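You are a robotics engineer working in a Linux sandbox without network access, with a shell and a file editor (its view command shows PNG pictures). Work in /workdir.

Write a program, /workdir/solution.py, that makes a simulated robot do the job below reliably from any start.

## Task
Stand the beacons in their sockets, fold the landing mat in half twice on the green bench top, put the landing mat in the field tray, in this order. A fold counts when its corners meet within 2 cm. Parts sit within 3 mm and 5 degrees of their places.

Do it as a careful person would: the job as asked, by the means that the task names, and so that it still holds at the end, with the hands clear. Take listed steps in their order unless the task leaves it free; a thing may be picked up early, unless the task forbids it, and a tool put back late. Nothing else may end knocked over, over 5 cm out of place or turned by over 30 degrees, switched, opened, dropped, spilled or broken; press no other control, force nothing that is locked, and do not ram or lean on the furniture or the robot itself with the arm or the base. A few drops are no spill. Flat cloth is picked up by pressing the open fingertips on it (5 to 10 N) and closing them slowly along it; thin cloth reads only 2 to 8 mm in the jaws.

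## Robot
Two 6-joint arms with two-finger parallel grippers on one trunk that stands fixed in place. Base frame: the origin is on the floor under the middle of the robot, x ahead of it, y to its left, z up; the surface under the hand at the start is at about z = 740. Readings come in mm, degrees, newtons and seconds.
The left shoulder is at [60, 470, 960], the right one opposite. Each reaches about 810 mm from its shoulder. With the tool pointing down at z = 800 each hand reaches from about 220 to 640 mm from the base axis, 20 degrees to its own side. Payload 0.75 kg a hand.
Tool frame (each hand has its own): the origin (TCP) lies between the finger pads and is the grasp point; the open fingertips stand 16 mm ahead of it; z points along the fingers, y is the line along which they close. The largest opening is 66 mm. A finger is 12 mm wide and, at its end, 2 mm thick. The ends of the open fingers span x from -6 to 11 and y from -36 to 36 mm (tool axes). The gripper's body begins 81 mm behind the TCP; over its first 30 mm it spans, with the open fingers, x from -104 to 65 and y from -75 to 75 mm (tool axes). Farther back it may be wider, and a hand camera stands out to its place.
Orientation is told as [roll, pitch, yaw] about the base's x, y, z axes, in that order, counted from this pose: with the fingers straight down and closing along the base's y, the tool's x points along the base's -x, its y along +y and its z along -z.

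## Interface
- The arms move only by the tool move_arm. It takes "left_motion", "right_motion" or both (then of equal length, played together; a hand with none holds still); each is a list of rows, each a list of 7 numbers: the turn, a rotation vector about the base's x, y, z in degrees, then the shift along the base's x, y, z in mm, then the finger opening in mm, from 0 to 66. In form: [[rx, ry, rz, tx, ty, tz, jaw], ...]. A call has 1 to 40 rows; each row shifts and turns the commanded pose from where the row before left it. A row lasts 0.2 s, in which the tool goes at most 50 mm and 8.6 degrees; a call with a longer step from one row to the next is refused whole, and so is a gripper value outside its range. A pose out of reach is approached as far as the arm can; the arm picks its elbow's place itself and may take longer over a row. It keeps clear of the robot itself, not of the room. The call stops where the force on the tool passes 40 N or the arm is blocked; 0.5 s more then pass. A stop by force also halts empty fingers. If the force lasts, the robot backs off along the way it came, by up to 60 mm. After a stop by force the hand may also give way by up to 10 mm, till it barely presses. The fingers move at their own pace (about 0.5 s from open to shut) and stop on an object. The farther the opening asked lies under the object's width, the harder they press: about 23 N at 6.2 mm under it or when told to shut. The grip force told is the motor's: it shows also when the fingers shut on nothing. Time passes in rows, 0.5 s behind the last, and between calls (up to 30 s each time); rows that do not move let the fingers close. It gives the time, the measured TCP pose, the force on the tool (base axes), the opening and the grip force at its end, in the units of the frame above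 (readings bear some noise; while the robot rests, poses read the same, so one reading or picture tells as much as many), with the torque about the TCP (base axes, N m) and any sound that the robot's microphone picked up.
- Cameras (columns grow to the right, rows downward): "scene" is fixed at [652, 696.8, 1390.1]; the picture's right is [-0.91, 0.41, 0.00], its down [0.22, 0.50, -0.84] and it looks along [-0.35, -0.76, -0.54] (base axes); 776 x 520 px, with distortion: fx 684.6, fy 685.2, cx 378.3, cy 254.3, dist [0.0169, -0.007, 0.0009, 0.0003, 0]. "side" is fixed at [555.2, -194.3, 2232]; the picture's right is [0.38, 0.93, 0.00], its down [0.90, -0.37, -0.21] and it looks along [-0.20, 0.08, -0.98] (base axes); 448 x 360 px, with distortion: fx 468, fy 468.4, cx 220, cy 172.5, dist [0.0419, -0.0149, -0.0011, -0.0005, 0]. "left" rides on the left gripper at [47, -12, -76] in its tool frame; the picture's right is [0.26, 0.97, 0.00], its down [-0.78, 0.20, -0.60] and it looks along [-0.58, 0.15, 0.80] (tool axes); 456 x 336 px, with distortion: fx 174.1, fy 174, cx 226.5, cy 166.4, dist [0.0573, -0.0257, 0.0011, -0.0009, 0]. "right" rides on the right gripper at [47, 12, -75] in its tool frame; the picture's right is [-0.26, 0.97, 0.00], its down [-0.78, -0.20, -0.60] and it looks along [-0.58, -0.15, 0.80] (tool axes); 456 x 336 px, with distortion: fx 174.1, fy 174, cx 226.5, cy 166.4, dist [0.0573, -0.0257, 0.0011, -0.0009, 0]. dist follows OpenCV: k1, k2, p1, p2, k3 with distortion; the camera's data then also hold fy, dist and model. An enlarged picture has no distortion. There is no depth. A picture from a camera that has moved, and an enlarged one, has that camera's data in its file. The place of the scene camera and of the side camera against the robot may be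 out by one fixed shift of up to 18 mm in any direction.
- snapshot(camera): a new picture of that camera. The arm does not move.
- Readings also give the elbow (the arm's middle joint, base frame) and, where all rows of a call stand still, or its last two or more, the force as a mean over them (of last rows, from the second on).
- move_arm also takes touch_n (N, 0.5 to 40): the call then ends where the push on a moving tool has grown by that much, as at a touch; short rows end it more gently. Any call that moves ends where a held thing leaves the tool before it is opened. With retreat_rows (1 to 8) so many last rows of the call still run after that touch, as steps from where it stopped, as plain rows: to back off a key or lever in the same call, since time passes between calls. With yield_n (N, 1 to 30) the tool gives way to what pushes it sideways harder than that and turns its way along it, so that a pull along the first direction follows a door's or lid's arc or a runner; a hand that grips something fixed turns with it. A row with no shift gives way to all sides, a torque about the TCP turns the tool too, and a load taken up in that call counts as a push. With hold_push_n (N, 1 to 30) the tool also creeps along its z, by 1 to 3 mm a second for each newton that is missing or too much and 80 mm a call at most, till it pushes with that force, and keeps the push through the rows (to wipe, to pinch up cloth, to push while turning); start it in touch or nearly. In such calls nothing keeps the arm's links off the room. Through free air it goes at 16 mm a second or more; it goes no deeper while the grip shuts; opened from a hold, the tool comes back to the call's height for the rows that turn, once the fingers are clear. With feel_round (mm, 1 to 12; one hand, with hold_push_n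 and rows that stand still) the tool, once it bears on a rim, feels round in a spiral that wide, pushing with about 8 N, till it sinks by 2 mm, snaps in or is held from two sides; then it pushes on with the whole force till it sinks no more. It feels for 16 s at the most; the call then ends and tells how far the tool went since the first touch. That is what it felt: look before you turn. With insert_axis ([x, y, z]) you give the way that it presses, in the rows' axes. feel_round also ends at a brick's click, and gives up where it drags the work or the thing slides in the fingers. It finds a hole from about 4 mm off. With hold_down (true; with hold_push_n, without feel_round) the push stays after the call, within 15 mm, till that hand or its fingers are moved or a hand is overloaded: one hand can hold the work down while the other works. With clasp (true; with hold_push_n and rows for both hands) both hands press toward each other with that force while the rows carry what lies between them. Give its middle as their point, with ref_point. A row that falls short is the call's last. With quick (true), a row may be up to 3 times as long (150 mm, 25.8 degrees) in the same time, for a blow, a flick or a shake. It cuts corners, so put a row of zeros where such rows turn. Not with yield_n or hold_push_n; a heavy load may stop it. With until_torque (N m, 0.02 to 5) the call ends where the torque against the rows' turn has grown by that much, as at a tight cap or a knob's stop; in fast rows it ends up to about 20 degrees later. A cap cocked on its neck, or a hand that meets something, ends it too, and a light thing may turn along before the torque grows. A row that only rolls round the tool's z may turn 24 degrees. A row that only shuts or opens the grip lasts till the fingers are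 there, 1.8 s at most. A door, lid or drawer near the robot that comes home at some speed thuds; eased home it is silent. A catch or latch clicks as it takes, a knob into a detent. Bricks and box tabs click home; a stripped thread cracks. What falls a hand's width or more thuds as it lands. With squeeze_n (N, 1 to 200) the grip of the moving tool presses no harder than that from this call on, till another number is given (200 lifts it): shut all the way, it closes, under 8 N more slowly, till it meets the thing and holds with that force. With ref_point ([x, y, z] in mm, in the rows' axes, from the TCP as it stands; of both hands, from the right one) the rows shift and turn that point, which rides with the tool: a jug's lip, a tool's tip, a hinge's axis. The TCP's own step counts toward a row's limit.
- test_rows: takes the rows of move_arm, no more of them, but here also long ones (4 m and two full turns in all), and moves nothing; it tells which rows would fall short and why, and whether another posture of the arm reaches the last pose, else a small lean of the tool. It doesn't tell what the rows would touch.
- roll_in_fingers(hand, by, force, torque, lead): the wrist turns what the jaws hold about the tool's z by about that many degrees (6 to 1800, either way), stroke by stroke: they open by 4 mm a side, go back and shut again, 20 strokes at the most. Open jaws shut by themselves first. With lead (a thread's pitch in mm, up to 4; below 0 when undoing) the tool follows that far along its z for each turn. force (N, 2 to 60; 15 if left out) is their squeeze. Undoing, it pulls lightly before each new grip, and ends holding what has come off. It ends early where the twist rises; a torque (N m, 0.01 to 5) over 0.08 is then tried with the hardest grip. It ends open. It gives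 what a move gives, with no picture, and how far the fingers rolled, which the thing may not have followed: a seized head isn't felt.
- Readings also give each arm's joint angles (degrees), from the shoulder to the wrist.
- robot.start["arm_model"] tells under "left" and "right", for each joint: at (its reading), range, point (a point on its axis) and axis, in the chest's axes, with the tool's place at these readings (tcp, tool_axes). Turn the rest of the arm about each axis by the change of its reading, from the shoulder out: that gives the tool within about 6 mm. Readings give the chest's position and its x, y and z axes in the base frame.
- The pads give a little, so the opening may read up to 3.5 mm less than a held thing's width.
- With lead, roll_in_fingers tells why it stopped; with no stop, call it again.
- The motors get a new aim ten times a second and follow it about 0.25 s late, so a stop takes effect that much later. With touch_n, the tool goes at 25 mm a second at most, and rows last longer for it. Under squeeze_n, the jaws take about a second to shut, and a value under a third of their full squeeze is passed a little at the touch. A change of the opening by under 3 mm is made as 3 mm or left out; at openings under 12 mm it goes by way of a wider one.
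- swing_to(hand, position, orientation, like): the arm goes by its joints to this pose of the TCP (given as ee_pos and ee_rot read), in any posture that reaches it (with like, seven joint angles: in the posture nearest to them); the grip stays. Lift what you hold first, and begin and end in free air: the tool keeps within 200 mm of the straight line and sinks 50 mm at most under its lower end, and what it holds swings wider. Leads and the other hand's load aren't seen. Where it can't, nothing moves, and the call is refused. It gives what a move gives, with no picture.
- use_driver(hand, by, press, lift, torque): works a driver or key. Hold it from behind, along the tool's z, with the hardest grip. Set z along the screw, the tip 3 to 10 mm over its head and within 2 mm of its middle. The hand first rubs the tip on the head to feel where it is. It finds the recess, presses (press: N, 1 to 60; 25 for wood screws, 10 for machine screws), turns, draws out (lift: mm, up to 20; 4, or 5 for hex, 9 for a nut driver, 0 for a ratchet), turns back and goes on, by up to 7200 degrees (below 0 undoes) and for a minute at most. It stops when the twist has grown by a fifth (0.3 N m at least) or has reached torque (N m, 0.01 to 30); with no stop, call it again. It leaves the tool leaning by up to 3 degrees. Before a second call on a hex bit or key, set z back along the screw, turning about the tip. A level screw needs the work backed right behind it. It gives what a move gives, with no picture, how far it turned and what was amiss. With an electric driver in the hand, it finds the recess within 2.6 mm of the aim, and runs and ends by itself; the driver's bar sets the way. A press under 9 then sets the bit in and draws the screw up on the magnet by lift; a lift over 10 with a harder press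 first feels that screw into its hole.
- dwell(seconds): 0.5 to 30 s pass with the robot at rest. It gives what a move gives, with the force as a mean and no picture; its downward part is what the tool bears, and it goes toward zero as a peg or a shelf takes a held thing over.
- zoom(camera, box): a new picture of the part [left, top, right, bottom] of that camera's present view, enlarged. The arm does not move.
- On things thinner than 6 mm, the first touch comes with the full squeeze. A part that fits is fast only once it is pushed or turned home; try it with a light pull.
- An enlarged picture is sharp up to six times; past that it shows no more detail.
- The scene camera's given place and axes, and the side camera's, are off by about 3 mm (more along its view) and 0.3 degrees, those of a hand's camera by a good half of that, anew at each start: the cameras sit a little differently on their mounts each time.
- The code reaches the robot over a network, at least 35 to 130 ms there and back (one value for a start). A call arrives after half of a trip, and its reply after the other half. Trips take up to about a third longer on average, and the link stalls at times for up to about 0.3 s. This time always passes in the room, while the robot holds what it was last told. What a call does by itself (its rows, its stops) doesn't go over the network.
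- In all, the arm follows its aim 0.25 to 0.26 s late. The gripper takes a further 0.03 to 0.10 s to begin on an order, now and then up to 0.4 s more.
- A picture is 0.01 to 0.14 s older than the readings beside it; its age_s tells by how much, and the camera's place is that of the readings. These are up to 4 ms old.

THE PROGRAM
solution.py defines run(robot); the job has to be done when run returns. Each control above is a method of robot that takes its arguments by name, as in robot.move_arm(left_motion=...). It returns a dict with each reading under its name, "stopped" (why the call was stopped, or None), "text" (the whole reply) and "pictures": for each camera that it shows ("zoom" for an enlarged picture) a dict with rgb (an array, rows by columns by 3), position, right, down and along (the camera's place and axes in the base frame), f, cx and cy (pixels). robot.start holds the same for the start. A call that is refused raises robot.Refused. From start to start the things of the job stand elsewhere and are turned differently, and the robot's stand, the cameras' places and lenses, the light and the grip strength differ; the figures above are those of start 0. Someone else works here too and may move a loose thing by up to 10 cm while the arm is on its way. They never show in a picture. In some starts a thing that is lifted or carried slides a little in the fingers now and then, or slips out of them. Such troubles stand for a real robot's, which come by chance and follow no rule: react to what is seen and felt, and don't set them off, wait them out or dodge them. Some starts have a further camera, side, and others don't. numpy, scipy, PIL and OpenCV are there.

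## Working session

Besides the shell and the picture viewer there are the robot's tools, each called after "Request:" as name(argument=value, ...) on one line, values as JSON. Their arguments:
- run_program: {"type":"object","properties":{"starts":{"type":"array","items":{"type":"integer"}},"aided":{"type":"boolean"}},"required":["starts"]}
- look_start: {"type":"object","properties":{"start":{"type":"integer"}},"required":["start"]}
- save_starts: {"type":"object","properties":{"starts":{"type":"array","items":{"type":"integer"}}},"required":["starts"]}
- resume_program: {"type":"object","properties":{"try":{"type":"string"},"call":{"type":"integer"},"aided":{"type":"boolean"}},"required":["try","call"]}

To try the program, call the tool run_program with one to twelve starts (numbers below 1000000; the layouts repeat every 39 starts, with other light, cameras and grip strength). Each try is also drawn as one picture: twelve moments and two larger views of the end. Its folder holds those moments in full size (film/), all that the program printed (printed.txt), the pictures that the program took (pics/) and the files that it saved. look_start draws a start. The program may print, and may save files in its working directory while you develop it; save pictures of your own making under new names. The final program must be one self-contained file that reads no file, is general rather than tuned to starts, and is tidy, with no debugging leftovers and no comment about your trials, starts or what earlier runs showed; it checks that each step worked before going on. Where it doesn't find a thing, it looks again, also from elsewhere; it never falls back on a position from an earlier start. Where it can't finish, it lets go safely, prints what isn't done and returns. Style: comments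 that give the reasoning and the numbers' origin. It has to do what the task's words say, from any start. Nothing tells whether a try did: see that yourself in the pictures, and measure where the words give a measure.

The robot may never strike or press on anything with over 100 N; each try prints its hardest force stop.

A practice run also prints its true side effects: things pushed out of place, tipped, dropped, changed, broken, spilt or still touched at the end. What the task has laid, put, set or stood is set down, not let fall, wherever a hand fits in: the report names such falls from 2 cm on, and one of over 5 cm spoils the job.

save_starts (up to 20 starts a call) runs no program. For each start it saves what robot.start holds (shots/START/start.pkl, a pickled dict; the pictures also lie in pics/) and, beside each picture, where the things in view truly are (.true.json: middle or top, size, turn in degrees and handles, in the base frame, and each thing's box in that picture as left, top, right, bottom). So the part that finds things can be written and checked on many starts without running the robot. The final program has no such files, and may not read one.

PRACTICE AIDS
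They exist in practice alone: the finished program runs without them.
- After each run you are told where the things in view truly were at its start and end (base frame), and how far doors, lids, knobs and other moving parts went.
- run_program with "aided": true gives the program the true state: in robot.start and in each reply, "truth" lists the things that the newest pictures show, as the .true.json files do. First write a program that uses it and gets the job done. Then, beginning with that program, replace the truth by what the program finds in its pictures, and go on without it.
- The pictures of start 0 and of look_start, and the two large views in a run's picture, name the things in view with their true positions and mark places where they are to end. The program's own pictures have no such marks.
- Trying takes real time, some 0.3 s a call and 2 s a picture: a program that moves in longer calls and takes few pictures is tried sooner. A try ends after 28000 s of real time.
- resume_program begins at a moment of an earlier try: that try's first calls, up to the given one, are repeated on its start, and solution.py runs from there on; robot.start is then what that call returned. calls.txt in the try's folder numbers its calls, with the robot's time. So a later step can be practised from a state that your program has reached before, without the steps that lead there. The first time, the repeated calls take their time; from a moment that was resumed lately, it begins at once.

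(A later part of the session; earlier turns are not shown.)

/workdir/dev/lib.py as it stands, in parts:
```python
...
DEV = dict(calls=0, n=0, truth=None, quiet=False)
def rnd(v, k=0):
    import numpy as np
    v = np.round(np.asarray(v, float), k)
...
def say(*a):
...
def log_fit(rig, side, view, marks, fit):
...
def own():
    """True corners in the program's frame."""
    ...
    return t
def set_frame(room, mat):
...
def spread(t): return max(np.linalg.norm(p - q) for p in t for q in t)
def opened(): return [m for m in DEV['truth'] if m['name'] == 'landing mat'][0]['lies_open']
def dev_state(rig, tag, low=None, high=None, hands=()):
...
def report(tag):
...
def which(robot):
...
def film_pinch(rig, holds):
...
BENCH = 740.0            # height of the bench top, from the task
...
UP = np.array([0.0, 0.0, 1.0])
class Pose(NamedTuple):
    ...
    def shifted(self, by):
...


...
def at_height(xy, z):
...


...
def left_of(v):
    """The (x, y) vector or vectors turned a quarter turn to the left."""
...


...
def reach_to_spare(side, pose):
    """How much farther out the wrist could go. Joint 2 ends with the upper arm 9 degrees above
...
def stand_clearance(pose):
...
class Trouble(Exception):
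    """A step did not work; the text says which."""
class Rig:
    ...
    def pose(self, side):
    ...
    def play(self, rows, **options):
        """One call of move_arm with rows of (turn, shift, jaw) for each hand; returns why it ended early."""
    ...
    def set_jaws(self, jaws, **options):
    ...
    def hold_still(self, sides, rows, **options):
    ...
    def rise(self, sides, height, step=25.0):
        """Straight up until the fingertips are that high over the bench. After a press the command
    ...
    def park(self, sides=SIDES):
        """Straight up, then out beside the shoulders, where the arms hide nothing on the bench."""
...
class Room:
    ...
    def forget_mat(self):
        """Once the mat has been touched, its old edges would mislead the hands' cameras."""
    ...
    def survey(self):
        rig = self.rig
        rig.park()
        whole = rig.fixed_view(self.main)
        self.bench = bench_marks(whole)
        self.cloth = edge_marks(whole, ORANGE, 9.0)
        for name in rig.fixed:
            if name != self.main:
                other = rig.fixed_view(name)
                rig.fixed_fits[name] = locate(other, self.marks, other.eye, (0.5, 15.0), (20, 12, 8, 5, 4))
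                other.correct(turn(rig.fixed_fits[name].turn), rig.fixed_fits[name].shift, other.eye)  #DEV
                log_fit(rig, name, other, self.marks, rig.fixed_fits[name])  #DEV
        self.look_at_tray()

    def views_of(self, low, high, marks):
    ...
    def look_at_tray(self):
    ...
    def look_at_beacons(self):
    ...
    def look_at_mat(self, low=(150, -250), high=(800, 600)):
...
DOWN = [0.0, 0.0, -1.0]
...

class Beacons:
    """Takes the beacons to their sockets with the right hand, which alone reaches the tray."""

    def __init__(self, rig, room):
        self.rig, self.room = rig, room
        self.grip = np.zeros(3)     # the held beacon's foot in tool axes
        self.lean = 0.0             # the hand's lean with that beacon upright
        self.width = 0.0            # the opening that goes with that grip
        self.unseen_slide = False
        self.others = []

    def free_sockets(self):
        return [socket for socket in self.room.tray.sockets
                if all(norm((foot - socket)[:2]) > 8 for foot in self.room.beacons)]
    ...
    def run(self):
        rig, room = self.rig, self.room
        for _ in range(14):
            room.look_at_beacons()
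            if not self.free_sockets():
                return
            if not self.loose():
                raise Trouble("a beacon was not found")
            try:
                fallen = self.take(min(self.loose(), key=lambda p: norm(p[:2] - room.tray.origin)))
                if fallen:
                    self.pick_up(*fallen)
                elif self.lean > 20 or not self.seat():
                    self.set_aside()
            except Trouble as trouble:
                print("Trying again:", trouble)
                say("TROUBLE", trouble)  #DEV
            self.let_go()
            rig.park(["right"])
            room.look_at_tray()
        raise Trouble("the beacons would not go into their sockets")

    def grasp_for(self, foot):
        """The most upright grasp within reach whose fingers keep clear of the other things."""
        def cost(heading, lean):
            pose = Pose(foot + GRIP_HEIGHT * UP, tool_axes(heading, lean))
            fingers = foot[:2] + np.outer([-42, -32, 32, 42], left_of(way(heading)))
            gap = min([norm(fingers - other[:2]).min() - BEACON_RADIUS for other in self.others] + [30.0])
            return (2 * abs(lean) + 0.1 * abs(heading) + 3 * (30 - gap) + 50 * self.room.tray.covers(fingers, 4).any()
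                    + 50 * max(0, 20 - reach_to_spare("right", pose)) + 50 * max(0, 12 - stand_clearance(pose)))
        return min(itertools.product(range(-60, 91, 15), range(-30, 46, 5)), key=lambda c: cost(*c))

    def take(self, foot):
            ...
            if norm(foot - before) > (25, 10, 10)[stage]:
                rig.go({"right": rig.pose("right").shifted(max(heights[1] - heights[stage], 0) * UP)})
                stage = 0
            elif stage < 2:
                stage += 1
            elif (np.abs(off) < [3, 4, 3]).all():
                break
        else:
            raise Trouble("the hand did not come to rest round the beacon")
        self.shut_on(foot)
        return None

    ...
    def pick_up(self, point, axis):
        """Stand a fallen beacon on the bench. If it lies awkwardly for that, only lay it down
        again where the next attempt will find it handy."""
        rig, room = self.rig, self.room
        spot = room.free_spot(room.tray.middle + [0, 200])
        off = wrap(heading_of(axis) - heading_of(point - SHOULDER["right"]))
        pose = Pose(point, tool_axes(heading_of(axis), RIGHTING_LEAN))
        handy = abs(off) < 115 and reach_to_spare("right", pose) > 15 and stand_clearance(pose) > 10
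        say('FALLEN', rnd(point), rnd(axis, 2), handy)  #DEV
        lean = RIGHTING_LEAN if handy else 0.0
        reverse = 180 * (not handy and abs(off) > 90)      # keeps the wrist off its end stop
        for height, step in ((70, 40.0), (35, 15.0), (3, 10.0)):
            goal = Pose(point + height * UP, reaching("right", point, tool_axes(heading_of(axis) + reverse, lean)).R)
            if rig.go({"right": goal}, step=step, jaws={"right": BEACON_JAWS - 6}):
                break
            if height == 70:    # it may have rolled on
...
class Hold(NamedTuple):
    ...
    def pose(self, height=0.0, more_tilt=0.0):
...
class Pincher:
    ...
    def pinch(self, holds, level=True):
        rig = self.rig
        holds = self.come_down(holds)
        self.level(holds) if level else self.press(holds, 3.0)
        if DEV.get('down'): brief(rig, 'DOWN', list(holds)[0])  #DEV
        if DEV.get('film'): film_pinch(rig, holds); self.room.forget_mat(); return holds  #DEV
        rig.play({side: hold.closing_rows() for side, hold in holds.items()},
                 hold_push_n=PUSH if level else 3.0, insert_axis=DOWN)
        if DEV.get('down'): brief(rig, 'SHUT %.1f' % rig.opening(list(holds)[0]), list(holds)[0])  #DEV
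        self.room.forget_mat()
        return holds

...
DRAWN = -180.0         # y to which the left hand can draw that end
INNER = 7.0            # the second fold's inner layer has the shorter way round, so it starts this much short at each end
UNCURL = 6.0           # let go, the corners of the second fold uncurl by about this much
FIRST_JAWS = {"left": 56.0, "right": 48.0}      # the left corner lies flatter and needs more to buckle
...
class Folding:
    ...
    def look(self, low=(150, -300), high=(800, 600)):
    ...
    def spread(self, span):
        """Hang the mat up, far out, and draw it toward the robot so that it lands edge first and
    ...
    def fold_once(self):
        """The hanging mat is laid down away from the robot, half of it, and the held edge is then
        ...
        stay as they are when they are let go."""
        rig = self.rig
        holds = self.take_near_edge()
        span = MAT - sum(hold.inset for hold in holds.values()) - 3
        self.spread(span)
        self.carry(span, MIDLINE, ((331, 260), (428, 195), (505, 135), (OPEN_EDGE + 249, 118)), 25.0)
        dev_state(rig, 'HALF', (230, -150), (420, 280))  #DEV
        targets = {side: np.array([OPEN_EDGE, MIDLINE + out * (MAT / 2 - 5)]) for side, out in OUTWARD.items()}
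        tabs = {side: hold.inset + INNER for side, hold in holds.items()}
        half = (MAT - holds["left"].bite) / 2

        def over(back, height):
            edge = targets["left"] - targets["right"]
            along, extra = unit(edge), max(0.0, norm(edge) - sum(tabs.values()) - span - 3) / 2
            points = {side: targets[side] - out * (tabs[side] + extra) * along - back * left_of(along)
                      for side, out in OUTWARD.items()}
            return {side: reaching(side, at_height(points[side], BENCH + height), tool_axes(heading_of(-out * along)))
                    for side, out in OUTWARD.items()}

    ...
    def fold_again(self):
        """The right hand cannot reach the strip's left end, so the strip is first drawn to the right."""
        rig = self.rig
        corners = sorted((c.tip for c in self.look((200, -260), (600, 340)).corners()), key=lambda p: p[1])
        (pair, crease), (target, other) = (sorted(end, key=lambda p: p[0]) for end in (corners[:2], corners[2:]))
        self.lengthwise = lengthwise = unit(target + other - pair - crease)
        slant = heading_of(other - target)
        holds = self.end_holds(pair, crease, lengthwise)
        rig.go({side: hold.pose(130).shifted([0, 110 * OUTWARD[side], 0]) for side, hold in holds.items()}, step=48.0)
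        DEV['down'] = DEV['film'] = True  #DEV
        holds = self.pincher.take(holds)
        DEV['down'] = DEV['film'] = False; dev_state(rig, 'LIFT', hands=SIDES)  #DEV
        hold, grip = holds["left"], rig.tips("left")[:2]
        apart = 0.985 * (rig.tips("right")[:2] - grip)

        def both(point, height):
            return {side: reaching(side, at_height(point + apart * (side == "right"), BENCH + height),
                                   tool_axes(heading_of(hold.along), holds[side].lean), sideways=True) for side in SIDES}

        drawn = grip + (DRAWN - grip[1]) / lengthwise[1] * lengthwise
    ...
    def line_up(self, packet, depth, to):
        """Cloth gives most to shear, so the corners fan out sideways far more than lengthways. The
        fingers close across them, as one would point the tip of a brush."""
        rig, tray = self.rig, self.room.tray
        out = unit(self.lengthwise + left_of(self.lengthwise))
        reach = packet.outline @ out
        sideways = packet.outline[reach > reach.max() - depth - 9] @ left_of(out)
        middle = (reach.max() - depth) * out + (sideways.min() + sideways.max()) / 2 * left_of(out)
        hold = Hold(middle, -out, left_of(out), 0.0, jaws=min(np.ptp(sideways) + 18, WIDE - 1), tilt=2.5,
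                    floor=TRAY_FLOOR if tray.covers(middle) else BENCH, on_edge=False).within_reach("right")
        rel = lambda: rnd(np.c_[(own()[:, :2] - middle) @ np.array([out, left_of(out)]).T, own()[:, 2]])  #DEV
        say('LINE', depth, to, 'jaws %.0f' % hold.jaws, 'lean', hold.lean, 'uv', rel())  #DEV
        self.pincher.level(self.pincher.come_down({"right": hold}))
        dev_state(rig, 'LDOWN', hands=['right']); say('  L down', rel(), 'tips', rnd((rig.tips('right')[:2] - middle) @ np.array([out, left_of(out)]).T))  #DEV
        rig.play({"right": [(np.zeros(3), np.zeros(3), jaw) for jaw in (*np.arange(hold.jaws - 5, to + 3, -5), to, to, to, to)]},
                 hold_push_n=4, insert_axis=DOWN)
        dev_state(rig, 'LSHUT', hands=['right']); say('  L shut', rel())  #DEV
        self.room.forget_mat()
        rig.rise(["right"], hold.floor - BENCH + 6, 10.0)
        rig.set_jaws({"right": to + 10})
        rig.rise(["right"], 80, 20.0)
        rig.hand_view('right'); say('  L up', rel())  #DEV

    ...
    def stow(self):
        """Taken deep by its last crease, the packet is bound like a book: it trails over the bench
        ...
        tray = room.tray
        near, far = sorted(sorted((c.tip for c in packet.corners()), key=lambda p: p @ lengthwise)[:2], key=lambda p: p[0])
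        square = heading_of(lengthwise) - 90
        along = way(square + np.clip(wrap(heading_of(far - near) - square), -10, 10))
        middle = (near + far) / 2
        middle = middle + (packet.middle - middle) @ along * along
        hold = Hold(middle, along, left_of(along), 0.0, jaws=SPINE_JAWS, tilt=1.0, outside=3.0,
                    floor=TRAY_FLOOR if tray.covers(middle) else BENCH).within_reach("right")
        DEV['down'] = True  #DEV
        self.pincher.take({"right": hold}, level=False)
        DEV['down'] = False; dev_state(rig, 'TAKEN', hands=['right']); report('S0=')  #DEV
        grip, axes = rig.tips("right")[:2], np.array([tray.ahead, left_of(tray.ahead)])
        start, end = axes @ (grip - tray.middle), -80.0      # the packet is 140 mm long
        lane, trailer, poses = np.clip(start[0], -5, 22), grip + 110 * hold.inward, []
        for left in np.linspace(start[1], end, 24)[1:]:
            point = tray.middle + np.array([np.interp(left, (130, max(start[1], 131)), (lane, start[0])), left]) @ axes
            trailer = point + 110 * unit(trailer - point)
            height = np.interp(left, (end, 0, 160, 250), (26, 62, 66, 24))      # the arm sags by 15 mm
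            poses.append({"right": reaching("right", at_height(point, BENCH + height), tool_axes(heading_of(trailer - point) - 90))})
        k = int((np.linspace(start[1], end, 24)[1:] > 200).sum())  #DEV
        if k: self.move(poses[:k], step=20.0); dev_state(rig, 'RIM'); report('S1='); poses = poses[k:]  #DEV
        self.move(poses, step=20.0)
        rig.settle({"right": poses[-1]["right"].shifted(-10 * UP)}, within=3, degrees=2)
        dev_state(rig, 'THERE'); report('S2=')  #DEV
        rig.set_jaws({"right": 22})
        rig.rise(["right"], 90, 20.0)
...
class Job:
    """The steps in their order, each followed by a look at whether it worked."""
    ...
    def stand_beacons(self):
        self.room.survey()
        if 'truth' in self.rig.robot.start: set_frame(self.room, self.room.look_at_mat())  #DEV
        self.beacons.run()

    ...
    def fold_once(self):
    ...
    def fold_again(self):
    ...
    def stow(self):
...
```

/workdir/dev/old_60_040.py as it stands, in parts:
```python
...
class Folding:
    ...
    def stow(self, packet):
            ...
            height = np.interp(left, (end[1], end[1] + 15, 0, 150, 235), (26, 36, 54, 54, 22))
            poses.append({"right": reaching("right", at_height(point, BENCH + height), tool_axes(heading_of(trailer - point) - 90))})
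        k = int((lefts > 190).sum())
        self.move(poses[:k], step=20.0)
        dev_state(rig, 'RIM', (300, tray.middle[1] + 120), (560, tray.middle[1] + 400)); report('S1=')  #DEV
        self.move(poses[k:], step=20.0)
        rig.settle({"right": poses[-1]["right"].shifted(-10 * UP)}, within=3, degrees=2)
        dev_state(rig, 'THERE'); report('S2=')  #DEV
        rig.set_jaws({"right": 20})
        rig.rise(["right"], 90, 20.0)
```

View /workdir/view/a.png

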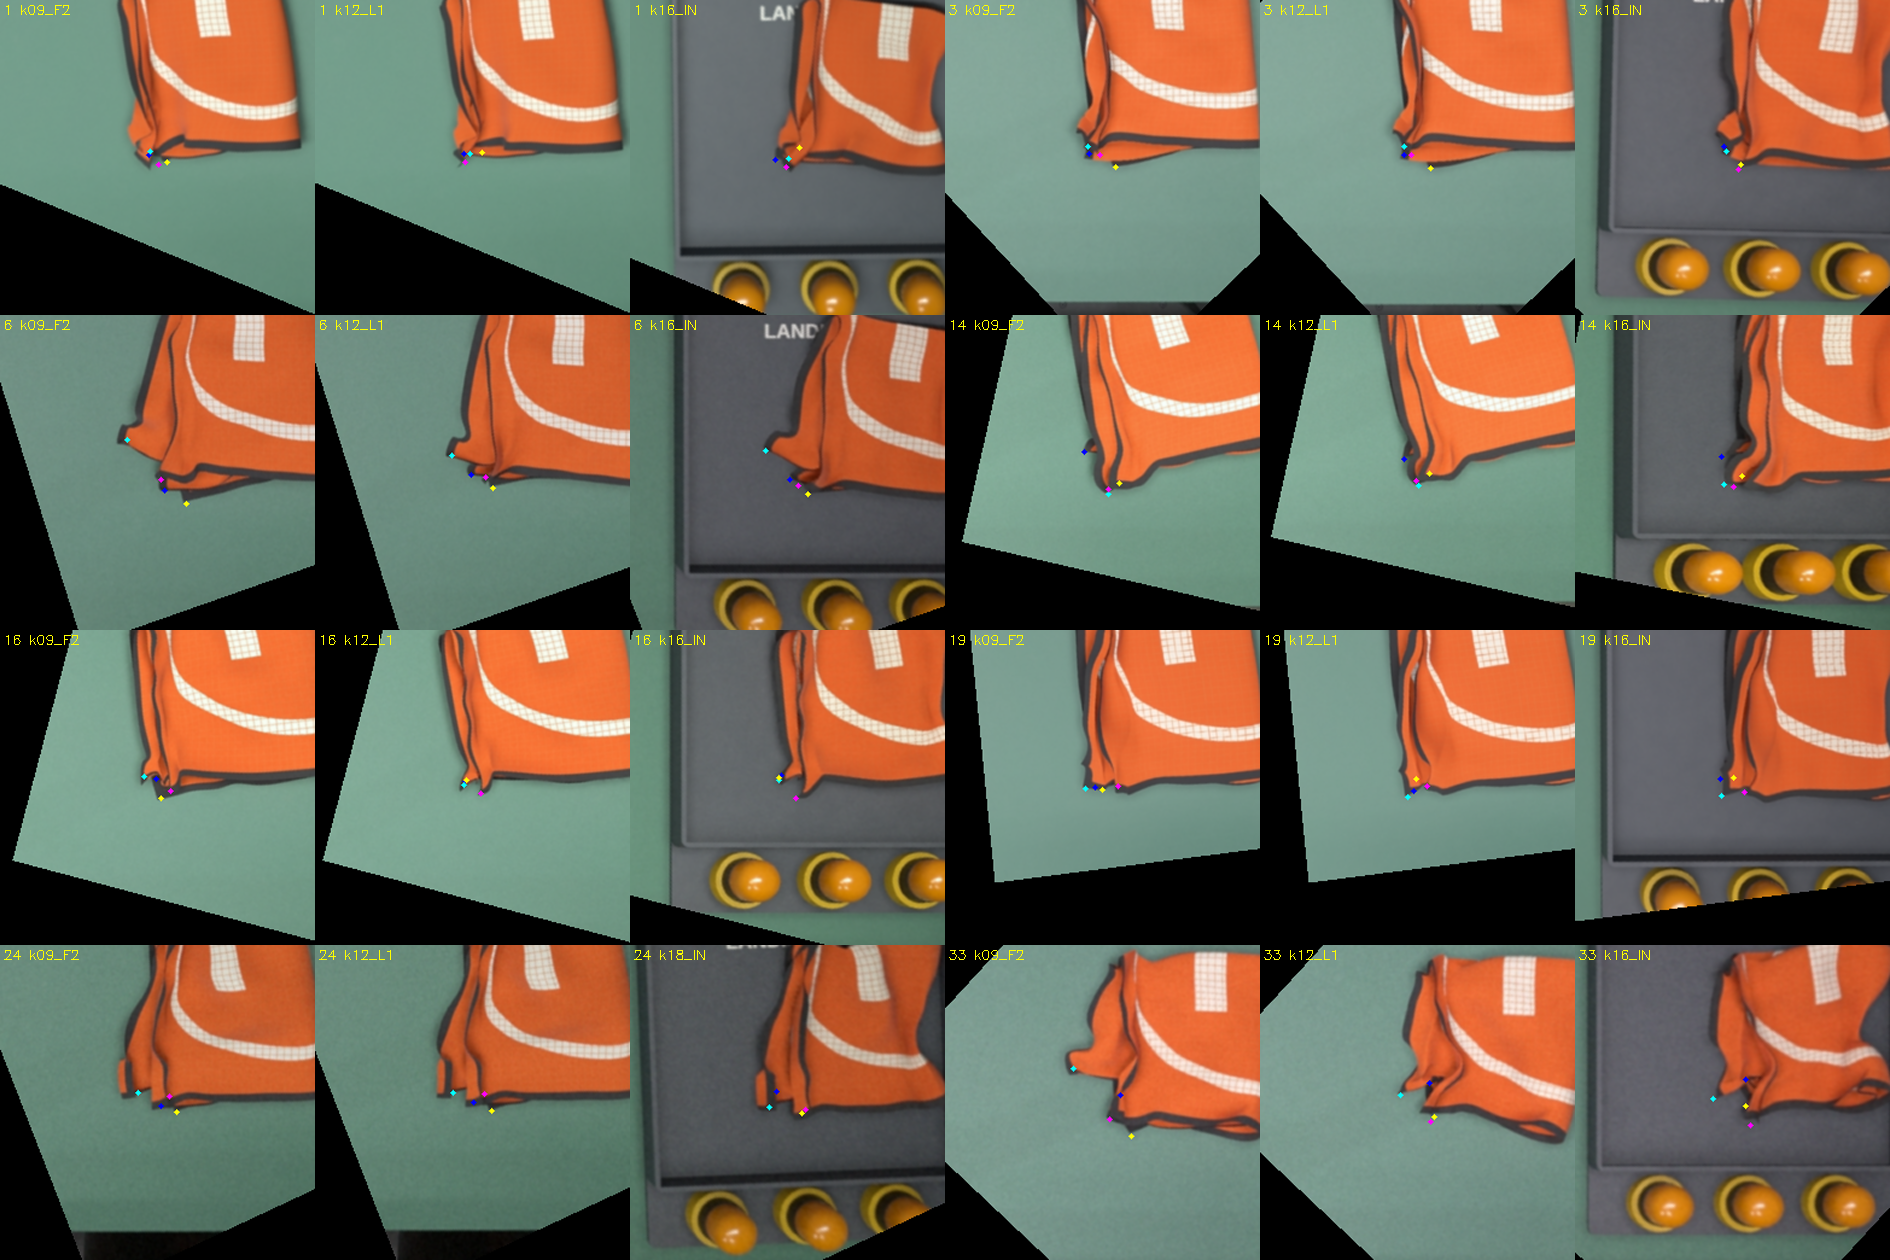

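```bash
cd /workdir && awk '/^LINE 13/,/^L2=/' runs/043_start19/log.txt | grep -vE "^  (fit|TRUE)" | cut -c1-170; awk '/^S2=/,/^IN=/' runs/043_start24/log.txt | grep -vE "^  (fit|TRUE)" | cut -c1-170 | head -16; grep -n "TRAY_INSIDE" src/*.py | head
```

```text
LINE 13 14 jaws 65 lean 0 uv [[1, -14, 6], [9, -3, 5], [-7, 7, 8], [-8, -8, 5]]
 302 t=322 r [347.2,-426.2,848.8] [-7.2,-0.6,-50.6] F[-7,0,1] o64.7 g0 squeeze_n  
 304 t=324 r [362.5,-420.0,808.2] [-3.8,-0.9,-50.3] F[2,2,4] o64.7 g0   
 306 t=325 r [355.0,-421.6,787.8] [-4.1,0.1,-50.7] F[1,0,4] o64.7 g0   
 307 t=326 r [354.8,-421.2,779.6] [-3.5,-0.0,-50.2] F[2,1,4] o64.7 g0   
 308 t=326 r [355.0,-422.0,774.8] [-3.0,0.3,-50.4] F[2,1,5] o64.7 g0   
 309 t=327 r [354.8,-422.5,771.8] [-2.4,0.2,-50.6] F[3,2,4] o64.7 g0   
 310 t=330 r [355.6,-422.7,756.6] [-2.1,0.1,-50.6] F[2,1,10] o64.5 g0 hold_push_n hold_down  
 311 t=332 r [355.8,-422.5,756.3] [-1.7,0.1,-50.6] F[2,0,16] o63.7 g0 hold_push_n hold_down  
 312 t=333 r [355.8,-422.3,756.7] [-0.9,-0.0,-50.6] F[6,2,14] o64.7 g0 hold_push_n hold_down  
  LEVEL right z 0.7 off -1.5 [(1.7, 11), (0.9, -75)]
LDOWN [[365, -413, 6], [350, -414, 6], [354, -433, 8], [366, -424, 6]] tips [[236, 624, 308], [356, -422, 4]] far 15 open 0.17
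  L down [[1, -15, 6], [9, -3, 6], [-8, 6, 8], [-9, -9, 6]] tips [-1, -2]
 314 t=338 r [351.8,-424.6,759.7] [-1.5,0.2,-50.5] F[-2,-3,10] o14.3 g1 hold_push_n  
LSHUT [[357, -427, 4], [353, -431, 6], [357, -433, 15], [374, -419, 4]] tips [[236, 624, 308], [351, -425, 4]] far 24 open 0.17
  L shut [[-5, 0, 4], [-6, 5, 6], [-10, 4, 15], [-10, -18, 4]]
 316 t=339 r [350.8,-424.8,759.7] [-1.7,0.4,-50.6] F[1,-1,-2] o13.8 g1   
 317 t=340 r [348.3,-425.0,761.4] [-2.3,0.9,-50.7] F[2,1,-7] o13.8 g0   
 318 t=341 r [351.7,-424.4,766.2] [-1.5,0.2,-50.5] F[5,1,-6] o13.8 g0   
 319 t=342 r [352.0,-424.4,766.4] [-1.4,0.1,-50.5] F[6,1,-4] o23.7 g0   
 320 t=343 r [351.0,-424.0,833.5] [-1.5,0.2,-50.7] F[-1,-1,-6] o23.7 g0   
  L up [[-2, -7, 4], [6, -3, 4], [-10, 1, 7], [-9, -18, 4]]
 322 t=346 r [241.2,-622.2,1056.1] [2.9,-0.4,-0.0] F[-2,2,-5] o23.7 g0   
L2 [[360, -420, 4], [352, -416, 4], [359, -432, 7], [373, -419, 4]] tips [[236, 624, 308], [241, -621, 300]] far 19 open 0.17
L2= [[-1, 2, 4], [-9, 6, 4], [-2, -10, 7], [12, 3, 4]] at [361, -421] spread 21 flat 21 open 0.17
S2= [[16, 10, 5], [1, 15, 20], [-9, -16, 18], [-7, -9, 6]] at [361, -443] spread 38 flat 36 open 0.15
 296 t=335 r [419.8,-528.8,772.1] [0.2,-0.0,2.1] F[1,0,0] o21.8 g0   
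 297 t=336 r [418.3,-528.9,832.4] [0.4,1.4,2.0] F[-1,0,-5] o21.8 g0   
 298 t=338 r [244.8,-626.4,1056.3] [0.6,-0.7,-0.1] F[1,1,-6] o21.8 g0   
mat [[501, -586], [509, -452], [356, -408], [351, -583]] area 0.21 True
  tray score 0.24
tray side [272.7, -448.0] 0.3
mat [[503, -585], [509, -452], [356, -408], [353, -586]] area 0.21 True
  tray score 0.24
tray side [272.7, -448.0] 0.3
 307 t=343 r [414.7,-567.6,842.8] [2.2,-0.7,0.5] F[-9,2,0] o43.7 g0 squeeze_n  
 309 t=344 r [423.9,-567.5,801.5] [2.8,-0.0,0.4] F[-7,2,1] o43.7 g0   
 311 t=346 r [425.8,-567.2,784.2] [2.8,-0.0,0.3] F[-5,1,2] o43.7 g0   
 312 t=346 r [428.5,-567.2,777.7] [1.6,-0.6,0.1] F[2,-1,3] o43.7 g0   
 313 t=347 r [423.9,-566.1,770.8] [1.7,-0.0,0.5] F[0,0,3] o43.7 g0   
 314 t=348 r [422.9,-567.9,768.6] [1.1,-0.2,0.4] F[3,-1,4] o43.7 g0   
src/22_kit.py:9:TRAY_INSIDE, TRAY_WALL, SOCKETS_TO_MIDDLE = 240.0, 6.0, 153.0
src/22_kit.py:149:        along, across, half = d @ self.ahead, d @ left_of(self.ahead), TRAY_INSIDE / 2 + TRAY_WALL + margin
src/22_kit.py:153:        half = TRAY_INSIDE / 2
src/22_kit.py:163:        rows += [[*(self.middle + (TRAY_INSIDE / 2 + TRAY_WALL) * out + along * left_of(out)), BENCH, TRAY_RIM, *-out, GREEN]
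src/70_main.py:38:        return (np.abs(cloth @ np.array([tray.ahead, left_of(tray.ahead)]).T) < TRAY_INSIDE / 2).all(1).mean() > 0.97
```

```bash
cd /workdir && cp src/50_pinch.py dev/old_50_043.py && python3 - <<'E'
import re
def sub(f, a, b, n=1):
    s = open(f).read(); assert s.count(a) >= 1, (f, a); open(f, 'w').write(s.replace(a, b) if n == 0 else s.replace(a, b, n))
F = 'src/60_fold.py'
sub(F, '''INNER = 7.0            # the second fold's inner layer has the shorter way round, so it starts this much short at each end
''', '''# The upper layer becomes the inner one of the second fold. It has the shorter way round there, and
# gains some 20 mm at the free end, so its corners are laid this far (along, across) from the lower ones.
SHORT_BY = {"left": (15.0, -5.0), "right": (-3.0, 0.0)}
''')
sub(F, 'hold.inset + INNER for side', 'hold.inset + SHORT_BY[side][0] for side')
sub(F, 'along - back * left_of(along)\n', 'along - (back + SHORT_BY[side][1]) * left_of(along)\n')
sub(F, "DEV['down'] = DEV['film'] = True", "DEV['down'] = True")
sub(F, "DEV['down'] = DEV['film'] = False", "DEV['down'] = False")
sub(F, 'axes @ (grip - tray.middle), -80.0      # the packet is 140 mm long', 'axes @ (grip - tray.middle), -50.0      # 110 mm trail behind, and up to 55 unfold ahead')
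sub(F, '(end, 0, 160, 250), (26, 62, 66, 24)', '(end, 20, 160, 250), (26, 62, 66, 24)')
sub(F, '''        rig.play({"right": [(np.zeros(3), np.zeros(3), jaw) for jaw in (*np.arange(hold.jaws - 5, to + 3, -5), to, to, to, to)]},
                 hold_push_n=4, insert_axis=DOWN)
''', '''        rows = [(np.zeros(3), np.zeros(3), jaw) for jaw in (*np.arange(hold.jaws - 5, to + 3, -5), to, to, to, to)]
        if hold.floor > BENCH:      # a fingertip that presses on the tray drags it along
            rig.hold_still(["right"], 5, hold_push_n=4, insert_axis=DOWN)
            rig.play({"right": [(np.zeros(3), 7 * UP, hold.jaws)]})
            rig.play({"right": rows})
        else:
            rig.play({"right": rows}, hold_push_n=4, insert_axis=DOWN)
''')
sub(F, "rig.set_jaws({\"right\": to + 10})", "rig.set_jaws({\"right\": 20})")
sub(F, '''        rig.rise(["right"], hold.floor - BENCH + 6, 10.0)
        rig.set_jaws({"right": 20})
''', '''        if hold.floor == BENCH:
            rig.play({"right": [(np.zeros(3), 7 * UP, to)]})
        rig.set_jaws({"right": 20})
''')
sub('src/50_pinch.py', "        if DEV.get('film'): film_pinch(rig, holds); self.room.forget_mat(); return holds  #DEV\n", '')
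B = 'src/40_beacons.py'
sub(B, '''        self.others = []

''', '''        self.others = []
        self.failed = []            # grasps (heading, lean) that the arm could not take up

''')
sub(B, '''            room.look_at_beacons()
            if not self.free_sockets():''', '''            room.look_at_tray()
            room.look_at_beacons()
            if not self.free_sockets():''')
sub(B, '''            rig.park(["right"])
            room.look_at_tray()
        raise Trouble("the beacons would''', '''            rig.park(["right"])
        raise Trouble("the beacons would''')
sub(B, 'elif self.lean > 20 or', 'elif abs(self.lean) > 20 or')
sub(B, '''                    + 50 * max(0, 20 - reach_to_spare("right", pose)) + 50 * max(0, 12 - stand_clearance(pose)))
''', '''                    + 50 * max(0, 20 - reach_to_spare("right", pose)) + 50 * max(0, 12 - beside_stand(pose))
                    + 60 * sum(abs(heading - h) < 25 and abs(lean - l) < 12 for h, l in self.failed))
''')
sub(B, '''        else:
            raise Trouble("the hand did not come to rest''', '''        else:
            self.failed.append((heading, self.lean))
            raise Trouble("the hand did not come to rest''')
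sub(B, 'and stand_clearance(pose) > 10', 'and beside_stand(pose) > 10')
sub(B, '''class Beacons:''', '''def beside_stand(pose):
    """The robot keeps its gripper up to 50 mm above its stand, so a low hand has to pass beside it."""
    return stand_clearance(pose.shifted(-50 * UP))


class Beacons:''')
sub('src/35_room.py', '''log_fit(rig, name, other, self.marks, rig.fixed_fits[name])  #DEV
        self.look_at_tray()
''', '''log_fit(rig, name, other, self.marks, rig.fixed_fits[name])  #DEV
''')
sub('src/70_main.py', "set_frame(self.room, self.room.look_at_mat())", "self.room.look_at_tray(); set_frame(self.room, self.room.look_at_mat())")
E
cat > dev/e32.py <<'E'
STARTS = [1, 17, 3, 6, 7, 20, 11, 14, 16, 19, 24, 33]
def run(robot):
    try: job(robot)
    except Trouble as t: say('GAVE UP', t); print('GAVE UP', t)
def job(robot):
    n = STARTS.index(which(robot)); DEV['quiet'] = True
    a = (3, 12)[n % 2]
    say('VAR', a)
    j = Job(robot); rig, room, f = j.rig, j.room, j.folding
    j.stand_beacons(); say('BEACONS done', rig.readings['clock'])
    j.fold_once(); t = own(); dev_state(rig, 'F1', (270, -140), (510, 270))
    say('FOLD1 err', rnd(t[0] - t[3]), rnd(t[1] - t[2]), 'open', opened())
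    j.fold_again()
    packet = f.look((200, -260), (580, 200)); c = packet.middle; dev_state(rig, 'F2', c - 120, c + 120); report('F2='); say('  rel B', rnd(own() - [*DEV['B'], 0]))
    if spread(own()) > 90: return
    f.line_up(packet, 17, a); packet = f.look((200, -260), (580, 200)); dev_state(rig, 'L1', c - 120, c + 120); report('L1=')
    if n % 4 < 2:
        f.line_up(packet, 17, 3); rig.park(); dev_state(rig, 'L2', c - 120, c + 120); report('L2=')
    j.stow(); c = room.tray.middle
    dev_state(rig, 'IN', c - 140, c + 140); report('IN=')
    f.line_up(f.look(c - 150, c + 150), 20, a); rig.park(); dev_state(rig, 'L3', c - 140, c + 140); report('L3=')
    j.beacons.run()
E
./build.py lib >/dev/null; python3 - <<'E'
exec(open('/workdir/dev/lib.py').read())
class T:
    def covers(s, p, m=0): return np.zeros(len(p), bool)
class R: tray = T()
b = Beacons(None, R())
for p in [(237,-214),(216,-214),(260,-214),(273,-300),(284,-210),(220,-60),(330,-100),(600,-100)]:
    print(p, b.grasp_for(at_height(p, 740)))
E
./build.py dev/e32.py && python3 dev/mock.py 0 1 2>&1 | tail -5; tail -3 /tmp/mock/log.txt | cut -c1-150
```

```text
(237, -214) (0, -15)
(216, -214) (0, -30)
(260, -214) (0, 0)
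(273, -300) (0, 0)
(284, -210) (0, 0)
(220, -60) (0, -25)
(330, -100) (0, 0)
(600, -100) (15, 25)
/workdir/solution.py 1868 lines
 420 t=208 r [235.0,-625.0,1050.0] [0.1,0.0,0.0] F[0,0,0] o20.0 g16   
L3 [[318, 54, 0], [318, 54, 0], [318, 54, 0], [318, 54, 0]] tips [[235, 625, 294], [235, -625, 294]] far 0 open 0.5
L3= [[0, 0, 0], [0, 0, 0], [0, 0, 0], [0, 0, 0]] at [318, 54] spread 0 flat 0 open 0.5
```

Request:
run_program(starts=[1,17,3,6,7,20,11,14,16,19,24,33], aided=true)

```text
start 1: the program ran to its end; ended at 356 s after 344 calls; force stops 0; side effects: none; picture: runs/044_start1/film.png
truly, at the start (base frame, mm): landing beacon middle [468.0, -121.0, 769.0], turned 71.0 degrees; landing beacon middle [392.0, -150.0, 769.0], turned -169.0 degrees; landing beacon middle [476.0, -273.0, 769.0], turned -33.0 degrees; landing mat middle [494.0, 86.0, 746.0], its own corners [[301.0, 219.0, 740.0], [343.0, -115.0, 753.0], [621.0, 99.0, 741.0], [659.0, 259.0, 740.0]], 81% lying open; green bench top top [548.0, -120.0, 740.0], turned -90.0 degrees; field tray top [426.0, -445.0, 744.0], turned -90.0 degrees; field tray middle [399.0, -445.0, 754.0], turned -90.0 degrees
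truly, at the end (base frame, mm): landing beacon middle [274.0, -375.0, 773.0], turned 71.0 degrees; landing beacon middle [275.0, -447.0, 773.0], turned -168.0 degrees; landing beacon middle [274.0, -520.0, 773.0], turned -32.0 degrees; landing mat middle [408.0, -432.0, 750.0], its own corners [[342.0, -381.0, 746.0], [346.0, -384.0, 758.0], [333.0, -389.0, 755.0], [364.0, -387.0, 745.0]], 15% lying open; green bench top top [548.0, -120.0, 740.0], turned -90.0 degrees; field tray top [427.0, -446.0, 744.0], turned -90.0 degrees; field tray middle [400.0, -446.0, 754.0], turned -90.0 degrees

start 17: the program ran to its end; ended at 465 s after 393 calls; force stops 1, the hardest at 40 N; side effects: none; picture: runs/044_start17/film.png
truly, at the start (base frame, mm): landing beacon middle [424.0, -99.0, 769.0], turned 54.0 degrees; landing beacon middle [465.0, -223.0, 769.0], turned 15.0 degrees; landing beacon middle [271.0, -117.0, 769.0], turned -71.0 degrees; landing mat middle [494.0, 101.0, 746.0], its own corners [[324.0, 262.0, 740.0], [314.0, -74.0, 753.0], [621.0, 95.0, 741.0], [683.0, 245.0, 740.0]], 81% lying open; green bench top top [548.0, -120.0, 740.0], turned -90.0 degrees; field tray top [426.0, -445.0, 744.0], turned -90.0 degrees; field tray middle [399.0, -445.0, 754.0], turned -90.0 degrees
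truly, at the end (base frame, mm): landing beacon middle [285.0, -377.0, 773.0], turned 60.0 degrees; landing beacon middle [286.0, -521.0, 773.0], turned 15.0 degrees; landing beacon middle [287.0, -448.0, 773.0], turned -61.0 degrees; landing mat middle [427.0, -448.0, 750.0], its own corners [[374.0, -390.0, 757.0], [354.0, -406.0, 755.0], [359.0, -428.0, 769.0], [379.0, -404.0, 749.0]], 15% lying open; green bench top top [548.0, -120.0, 740.0], turned -90.0 degrees; field tray top [439.0, -449.0, 744.0], turned -90.0 degrees; field tray middle [412.0, -449.0, 754.0], turned -90.0 degrees
Trying again: the beacon is not in the fingers

start 3: the program ran to its end; ended at 238 s after 231 calls; force stops 0; side effects: none; picture: runs/044_start3/film.png
truly, at the start (base frame, mm): landing beacon middle [329.0, -92.0, 770.0], turned -7.0 degrees; landing beacon middle [402.0, -257.0, 769.0], turned 87.0 degrees; landing beacon middle [287.0, -202.0, 769.0], turned 90.0 degrees; landing mat middle [461.0, 110.0, 746.0], its own corners [[249.0, 216.0, 740.0], [343.0, -113.0, 740.0], [581.0, 135.0, 741.0], [598.0, 306.0, 740.0]], 84% lying open; green bench top top [548.0, -120.0, 740.0], turned -90.0 degrees; field tray top [426.0, -445.0, 744.0], turned -90.0 degrees; field tray middle [399.0, -445.0, 754.0], turned -90.0 degrees
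truly, at the end (base frame, mm): landing beacon middle [273.0, -374.0, 773.0], turned -7.0 degrees; landing beacon middle [274.0, -516.0, 773.0], turned 87.0 degrees; landing beacon middle [273.0, -445.0, 773.0], turned 89.0 degrees; landing mat middle [391.0, -39.0, 751.0], its own corners [[321.0, 19.0, 747.0], [328.0, 20.0, 757.0], [357.0, -89.0, 764.0], [320.0, 14.0, 747.0]], 17% lying open; green bench top top [548.0, -120.0, 740.0], turned -90.0 degrees; field tray top [426.0, -445.0, 744.0], turned -90.0 degrees; field tray middle [399.0, -445.0, 754.0], turned -90.0 degrees

start 6: the program ran to its end; ended at 356 s after 334 calls; force stops 3, the hardest at 78 N; side effects: none; picture: runs/044_start6/film.png
truly, at the start (base frame, mm): landing beacon middle [551.0, -129.0, 769.0], turned 43.0 degrees; landing beacon middle [634.0, -231.0, 769.0], turned -40.0 degrees; landing beacon middle [537.0, -257.0, 769.0], turned 158.0 degrees; landing mat middle [409.0, 155.0, 746.0], its own corners [[208.0, 274.0, 740.0], [273.0, -57.0, 751.0], [534.0, 176.0, 741.0], [562.0, 339.0, 740.0]], 82% lying open; green bench top top [548.0, -120.0, 740.0], turned -90.0 degrees; field tray top [426.0, -445.0, 744.0], turned -90.0 degrees; field tray middle [399.0, -445.0, 754.0], turned -90.0 degrees
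truly, at the end (base frame, mm): landing beacon middle [274.0, -386.0, 773.0], turned 45.0 degrees; landing beacon middle [276.0, -458.0, 773.0], turned -53.0 degrees; landing beacon middle [278.0, -530.0, 773.0], turned 160.0 degrees; landing mat middle [421.0, -475.0, 750.0], its own corners [[362.0, -422.0, 754.0], [375.0, -410.0, 749.0], [357.0, -437.0, 750.0], [376.0, -424.0, 745.0]], 14% lying open; green bench top top [548.0, -120.0, 740.0], turned -90.0 degrees; field tray top [429.0, -453.0, 744.0], turned -88.0 degrees; field tray middle [402.0, -453.0, 754.0], turned -88.0 degrees

start 7: the program ran to its end; ended at 399 s after 352 calls; force stops 0; side effects: none; picture: runs/044_start7/film.png
truly, at the start (base frame, mm): landing beacon middle [272.0, -239.0, 769.0], turned 27.0 degrees; landing beacon middle [366.0, -99.0, 769.0], turned -70.0 degrees; landing beacon middle [423.0, -178.0, 769.0], turned 81.0 degrees; landing mat middle [480.0, 147.0, 746.0], its own corners [[300.0, 297.0, 740.0], [312.0, -40.0, 753.0], [608.0, 149.0, 741.0], [660.0, 304.0, 740.0]], 81% lying open; green bench top top [548.0, -120.0, 740.0], turned -90.0 degrees; field tray top [426.0, -445.0, 744.0], turned -90.0 degrees; field tray middle [399.0, -445.0, 754.0], turned -90.0 degrees
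truly, at the end (base frame, mm): landing beacon middle [274.0, -517.0, 773.0], turned 27.0 degrees; landing beacon middle [273.0, -373.0, 773.0], turned -71.0 degrees; landing beacon middle [274.0, -444.0, 773.0], turned 80.0 degrees; landing mat middle [411.0, -450.0, 749.0], its own corners [[355.0, -395.0, 744.0], [339.0, -393.0, 758.0], [349.0, -415.0, 755.0], [377.0, -395.0, 744.0]], 17% lying open; green bench top top [548.0, -120.0, 740.0], turned -90.0 degrees; field tray top [426.0, -445.0, 744.0], turned -90.0 degrees; field tray middle [399.0, -445.0, 754.0], turned -90.0 degrees

start 20: the program ran to its end; ended at 423 s after 417 calls; force stops 0; side effects: none; picture: runs/044_start20/film.png
truly, at the start (base frame, mm): landing beacon middle [581.0, -246.0, 769.0], turned 111.0 degrees; landing beacon middle [480.0, -294.0, 769.0], turned 92.0 degrees; landing beacon middle [421.0, -218.0, 769.0], turned 106.0 degrees; landing mat middle [477.0, 102.0, 746.0], its own corners [[311.0, 267.0, 740.0], [294.0, -69.0, 752.0], [604.0, 93.0, 741.0], [670.0, 243.0, 740.0]], 82% lying open; green bench top top [548.0, -170.0, 740.0], turned -90.0 degrees; field tray top [426.0, -495.0, 744.0], turned -90.0 degrees; field tray middle [399.0, -495.0, 754.0], turned -90.0 degrees
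truly, at the end (base frame, mm): landing beacon middle [265.0, -424.0, 773.0], turned 76.0 degrees; landing beacon middle [268.0, -568.0, 773.0], turned 90.0 degrees; landing beacon middle [267.0, -496.0, 773.0], turned 96.0 degrees; landing mat middle [395.0, -483.0, 749.0], its own corners [[341.0, -426.0, 744.0], [345.0, -412.0, 744.0], [319.0, -431.0, 756.0], [340.0, -442.0, 746.0]], 19% lying open; green bench top top [548.0, -170.0, 740.0], turned -90.0 degrees; field tray top [419.0, -493.0, 744.0], turned -89.0 degrees; field tray middle [392.0, -493.0, 754.0], turned -89.0 degrees
Trying again: the beacon is no longer where it stood

start 11: the program ran to its end; ended at 216 s after 224 calls; force stops 0; side effects: none; picture: runs/044_start11/film.png
truly, at the start (base frame, mm): landing beacon middle [335.0, -239.0, 769.0], turned 69.0 degrees; landing beacon middle [434.0, -226.0, 769.0], turned 67.0 degrees; landing beacon middle [502.0, -154.0, 769.0], turned 67.0 degrees; landing mat middle [448.0, 129.0, 746.0], its own corners [[281.0, 293.0, 740.0], [266.0, -44.0, 751.0], [574.0, 120.0, 741.0], [640.0, 271.0, 740.0]], 82% lying open; green bench top top [548.0, -120.0, 740.0], turned -90.0 degrees; field tray top [426.0, -445.0, 744.0], turned -90.0 degrees; field tray middle [399.0, -445.0, 754.0], turned -90.0 degrees
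truly, at the end (base frame, mm): landing beacon middle [273.0, -516.0, 773.0], turned 70.0 degrees; landing beacon middle [273.0, -444.0, 773.0], turned 67.0 degrees; landing beacon middle [273.0, -372.0, 773.0], turned 68.0 degrees; landing mat middle [384.0, -34.0, 747.0], its own corners [[330.0, 35.0, 744.0], [342.0, 40.0, 760.0], [355.0, -72.0, 750.0], [327.0, 28.0, 740.0]], 18% lying open; green bench top top [548.0, -120.0, 740.0], turned -90.0 degrees; field tray top [426.0, -445.0, 744.0], turned -90.0 degrees; field tray middle [399.0, -445.0, 754.0], turned -90.0 degrees

start 14: the program ran to its end; ended at 218 s after 220 calls; force stops 0; side effects: landing mat is still touched; picture: runs/044_start14/film.png
truly, at the start (base frame, mm): landing beacon middle [407.0, -307.0, 769.0], turned -122.0 degrees; landing beacon middle [339.0, -234.0, 769.0], turned -28.0 degrees; landing beacon middle [316.0, -157.0, 769.0], turned 126.0 degrees; landing mat middle [469.0, 65.0, 746.0], its own corners [[307.0, 235.0, 740.0], [281.0, -102.0, 751.0], [596.0, 51.0, 741.0], [665.0, 204.0, 740.0]], 82% lying open; green bench top top [548.0, -170.0, 740.0], turned -90.0 degrees; field tray top [426.0, -495.0, 744.0], turned -90.0 degrees; field tray middle [399.0, -495.0, 754.0], turned -90.0 degrees
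truly, at the end (base frame, mm): landing beacon middle [274.0, -567.0, 773.0], turned -122.0 degrees; landing beacon middle [274.0, -495.0, 773.0], turned -28.0 degrees; landing beacon middle [274.0, -423.0, 773.0], turned 126.0 degrees; landing mat middle [378.0, 40.0, 745.0], its own corners [[303.0, 197.0, 746.0], [326.0, -140.0, 740.0], [306.0, -128.0, 741.0], [311.0, 207.0, 740.0]], 45% lying open; green bench top top [548.0, -170.0, 740.0], turned -90.0 degrees; field tray top [426.0, -495.0, 744.0], turned -90.0 degrees; field tray middle [399.0, -495.0, 754.0], turned -90.0 degrees
Trying again: a hand did not get to the mat
Trying again: a hand did not get to the mat
GAVE UP a hand did not get to the mat

start 16: the program ran to its end; ended at 376 s after 356 calls; force stops 2, the hardest at 59 N; side effects: none; picture: runs/044_start16/film.png
truly, at the start (base frame, mm): landing beacon middle [328.0, -244.0, 769.0], turned -168.0 degrees; landing beacon middle [367.0, -95.0, 769.0], turned 20.0 degrees; landing beacon middle [492.0, -114.0, 769.0], turned 45.0 degrees; landing mat middle [456.0, 183.0, 746.0], its own corners [[251.0, 296.0, 740.0], [327.0, -33.0, 752.0], [581.0, 209.0, 741.0], [603.0, 371.0, 740.0]], 82% lying open; green bench top top [548.0, -120.0, 740.0], turned -90.0 degrees; field tray top [426.0, -445.0, 744.0], turned -90.0 degrees; field tray middle [399.0, -445.0, 754.0], turned -90.0 degrees
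truly, at the end (base frame, mm): landing beacon middle [273.0, -517.0, 773.0], turned -165.0 degrees; landing beacon middle [273.0, -445.0, 773.0], turned 16.0 degrees; landing beacon middle [272.0, -373.0, 773.0], turned 46.0 degrees; landing mat middle [413.0, -448.0, 750.0], its own corners [[354.0, -403.0, 752.0], [365.0, -378.0, 752.0], [350.0, -398.0, 747.0], [363.0, -402.0, 745.0]], 18% lying open; green bench top top [548.0, -120.0, 740.0], turned -90.0 degrees; field tray top [426.0, -445.0, 744.0], turned -90.0 degrees; field tray middle [399.0, -445.0, 754.0], turned -90.0 degrees

start 19: the program ran to its end; ended at 373 s after 347 calls; force stops 0; side effects: none; picture: runs/044_start19/film.png
truly, at the start (base frame, mm): landing beacon middle [316.0, -177.0, 769.0], turned -125.0 degrees; landing beacon middle [485.0, -252.0, 769.0], turned 173.0 degrees; landing beacon middle [488.0, -166.0, 769.0], turned -165.0 degrees; landing mat middle [478.0, 93.0, 746.0], its own corners [[282.0, 221.0, 740.0], [333.0, -113.0, 753.0], [604.0, 109.0, 741.0], [638.0, 269.0, 740.0]], 81% lying open; green bench top top [548.0, -120.0, 740.0], turned -90.0 degrees; field tray top [426.0, -445.0, 744.0], turned -90.0 degrees; field tray middle [399.0, -445.0, 754.0], turned -90.0 degrees
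truly, at the end (base frame, mm): landing beacon middle [274.0, -518.0, 773.0], turned -124.0 degrees; landing beacon middle [275.0, -446.0, 773.0], turned 164.0 degrees; landing beacon middle [274.0, -373.0, 773.0], turned -165.0 degrees; landing mat middle [418.0, -457.0, 749.0], its own corners [[379.0, -406.0, 745.0], [378.0, -411.0, 768.0], [363.0, -420.0, 750.0], [372.0, -411.0, 745.0]], 15% lying open; green bench top top [548.0, -120.0, 740.0], turned -90.0 degrees; field tray top [427.0, -445.0, 744.0], turned -90.0 degrees; field tray middle [400.0, -445.0, 754.0], turned -90.0 degrees

start 24: the program ran to its end; ended at 276 s after 255 calls; force stops 0; side effects: none; picture: runs/044_start24/film.png
truly, at the start (base frame, mm): landing beacon middle [364.0, -251.0, 769.0], turned 166.0 degrees; landing beacon middle [421.0, -139.0, 769.0], turned 14.0 degrees; landing beacon middle [504.0, -220.0, 769.0], turned 31.0 degrees; landing mat middle [472.0, 88.0, 746.0], its own corners [[341.0, 282.0, 740.0], [258.0, -44.0, 752.0], [594.0, 55.0, 741.0], [688.0, 189.0, 740.0]], 81% lying open; green bench top top [548.0, -120.0, 740.0], turned -90.0 degrees; field tray top [426.0, -445.0, 744.0], turned -90.0 degrees; field tray middle [399.0, -445.0, 754.0], turned -90.0 degrees
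truly, at the end (base frame, mm): landing beacon middle [264.0, -520.0, 773.0], turned 167.0 degrees; landing beacon middle [260.0, -377.0, 773.0], turned 17.0 degrees; landing beacon middle [263.0, -449.0, 773.0], turned 33.0 degrees; landing mat middle [387.0, 45.0, 746.0], its own corners [[341.0, 218.0, 744.0], [303.0, -122.0, 747.0], [306.0, -124.0, 746.0], [334.0, 228.0, 740.0]], 44% lying open; green bench top top [548.0, -120.0, 740.0], turned -90.0 degrees; field tray top [415.0, -445.0, 744.0], turned -89.0 degrees; field tray middle [388.0, -445.0, 754.0], turned -89.0 degrees
Trying again: a hand did not get to the mat
Trying again: a hand did not get to the mat
GAVE UP a hand did not get to the mat

start 33: the program ran to its end; ended at 249 s after 235 calls; force stops 0; side effects: none; picture: runs/044_start33/film.png
truly, at the start (base frame, mm): landing beacon middle [564.0, -150.0, 769.0], turned -107.0 degrees; landing beacon middle [364.0, -136.0, 769.0], turned 24.0 degrees; landing beacon middle [494.0, -253.0, 769.0], turned 145.0 degrees; landing mat middle [409.0, 142.0, 746.0], its own corners [[268.0, 329.0, 740.0], [203.0, -2.0, 751.0], [533.0, 114.0, 741.0], [620.0, 254.0, 740.0]], 81% lying open; green bench top top [548.0, -120.0, 740.0], turned -90.0 degrees; field tray top [426.0, -445.0, 744.0], turned -90.0 degrees; field tray middle [399.0, -445.0, 754.0], turned -90.0 degrees
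truly, at the end (base frame, mm): landing beacon middle [273.0, -372.0, 773.0], turned -105.0 degrees; landing beacon middle [273.0, -444.0, 773.0], turned 24.0 degrees; landing beacon middle [273.0, -517.0, 773.0], turned 145.0 degrees; landing mat middle [390.0, -19.0, 753.0], its own corners [[333.0, 32.0, 743.0], [342.0, 55.0, 748.0], [429.0, -72.0, 779.0], [334.0, 47.0, 742.0]], 17% lying open; green bench top top [548.0, -120.0, 740.0], turned -90.0 degrees; field tray top [426.0, -445.0, 744.0], turned -90.0 degrees; field tray middle [399.0, -445.0, 754.0], turned -90.0 degrees
```

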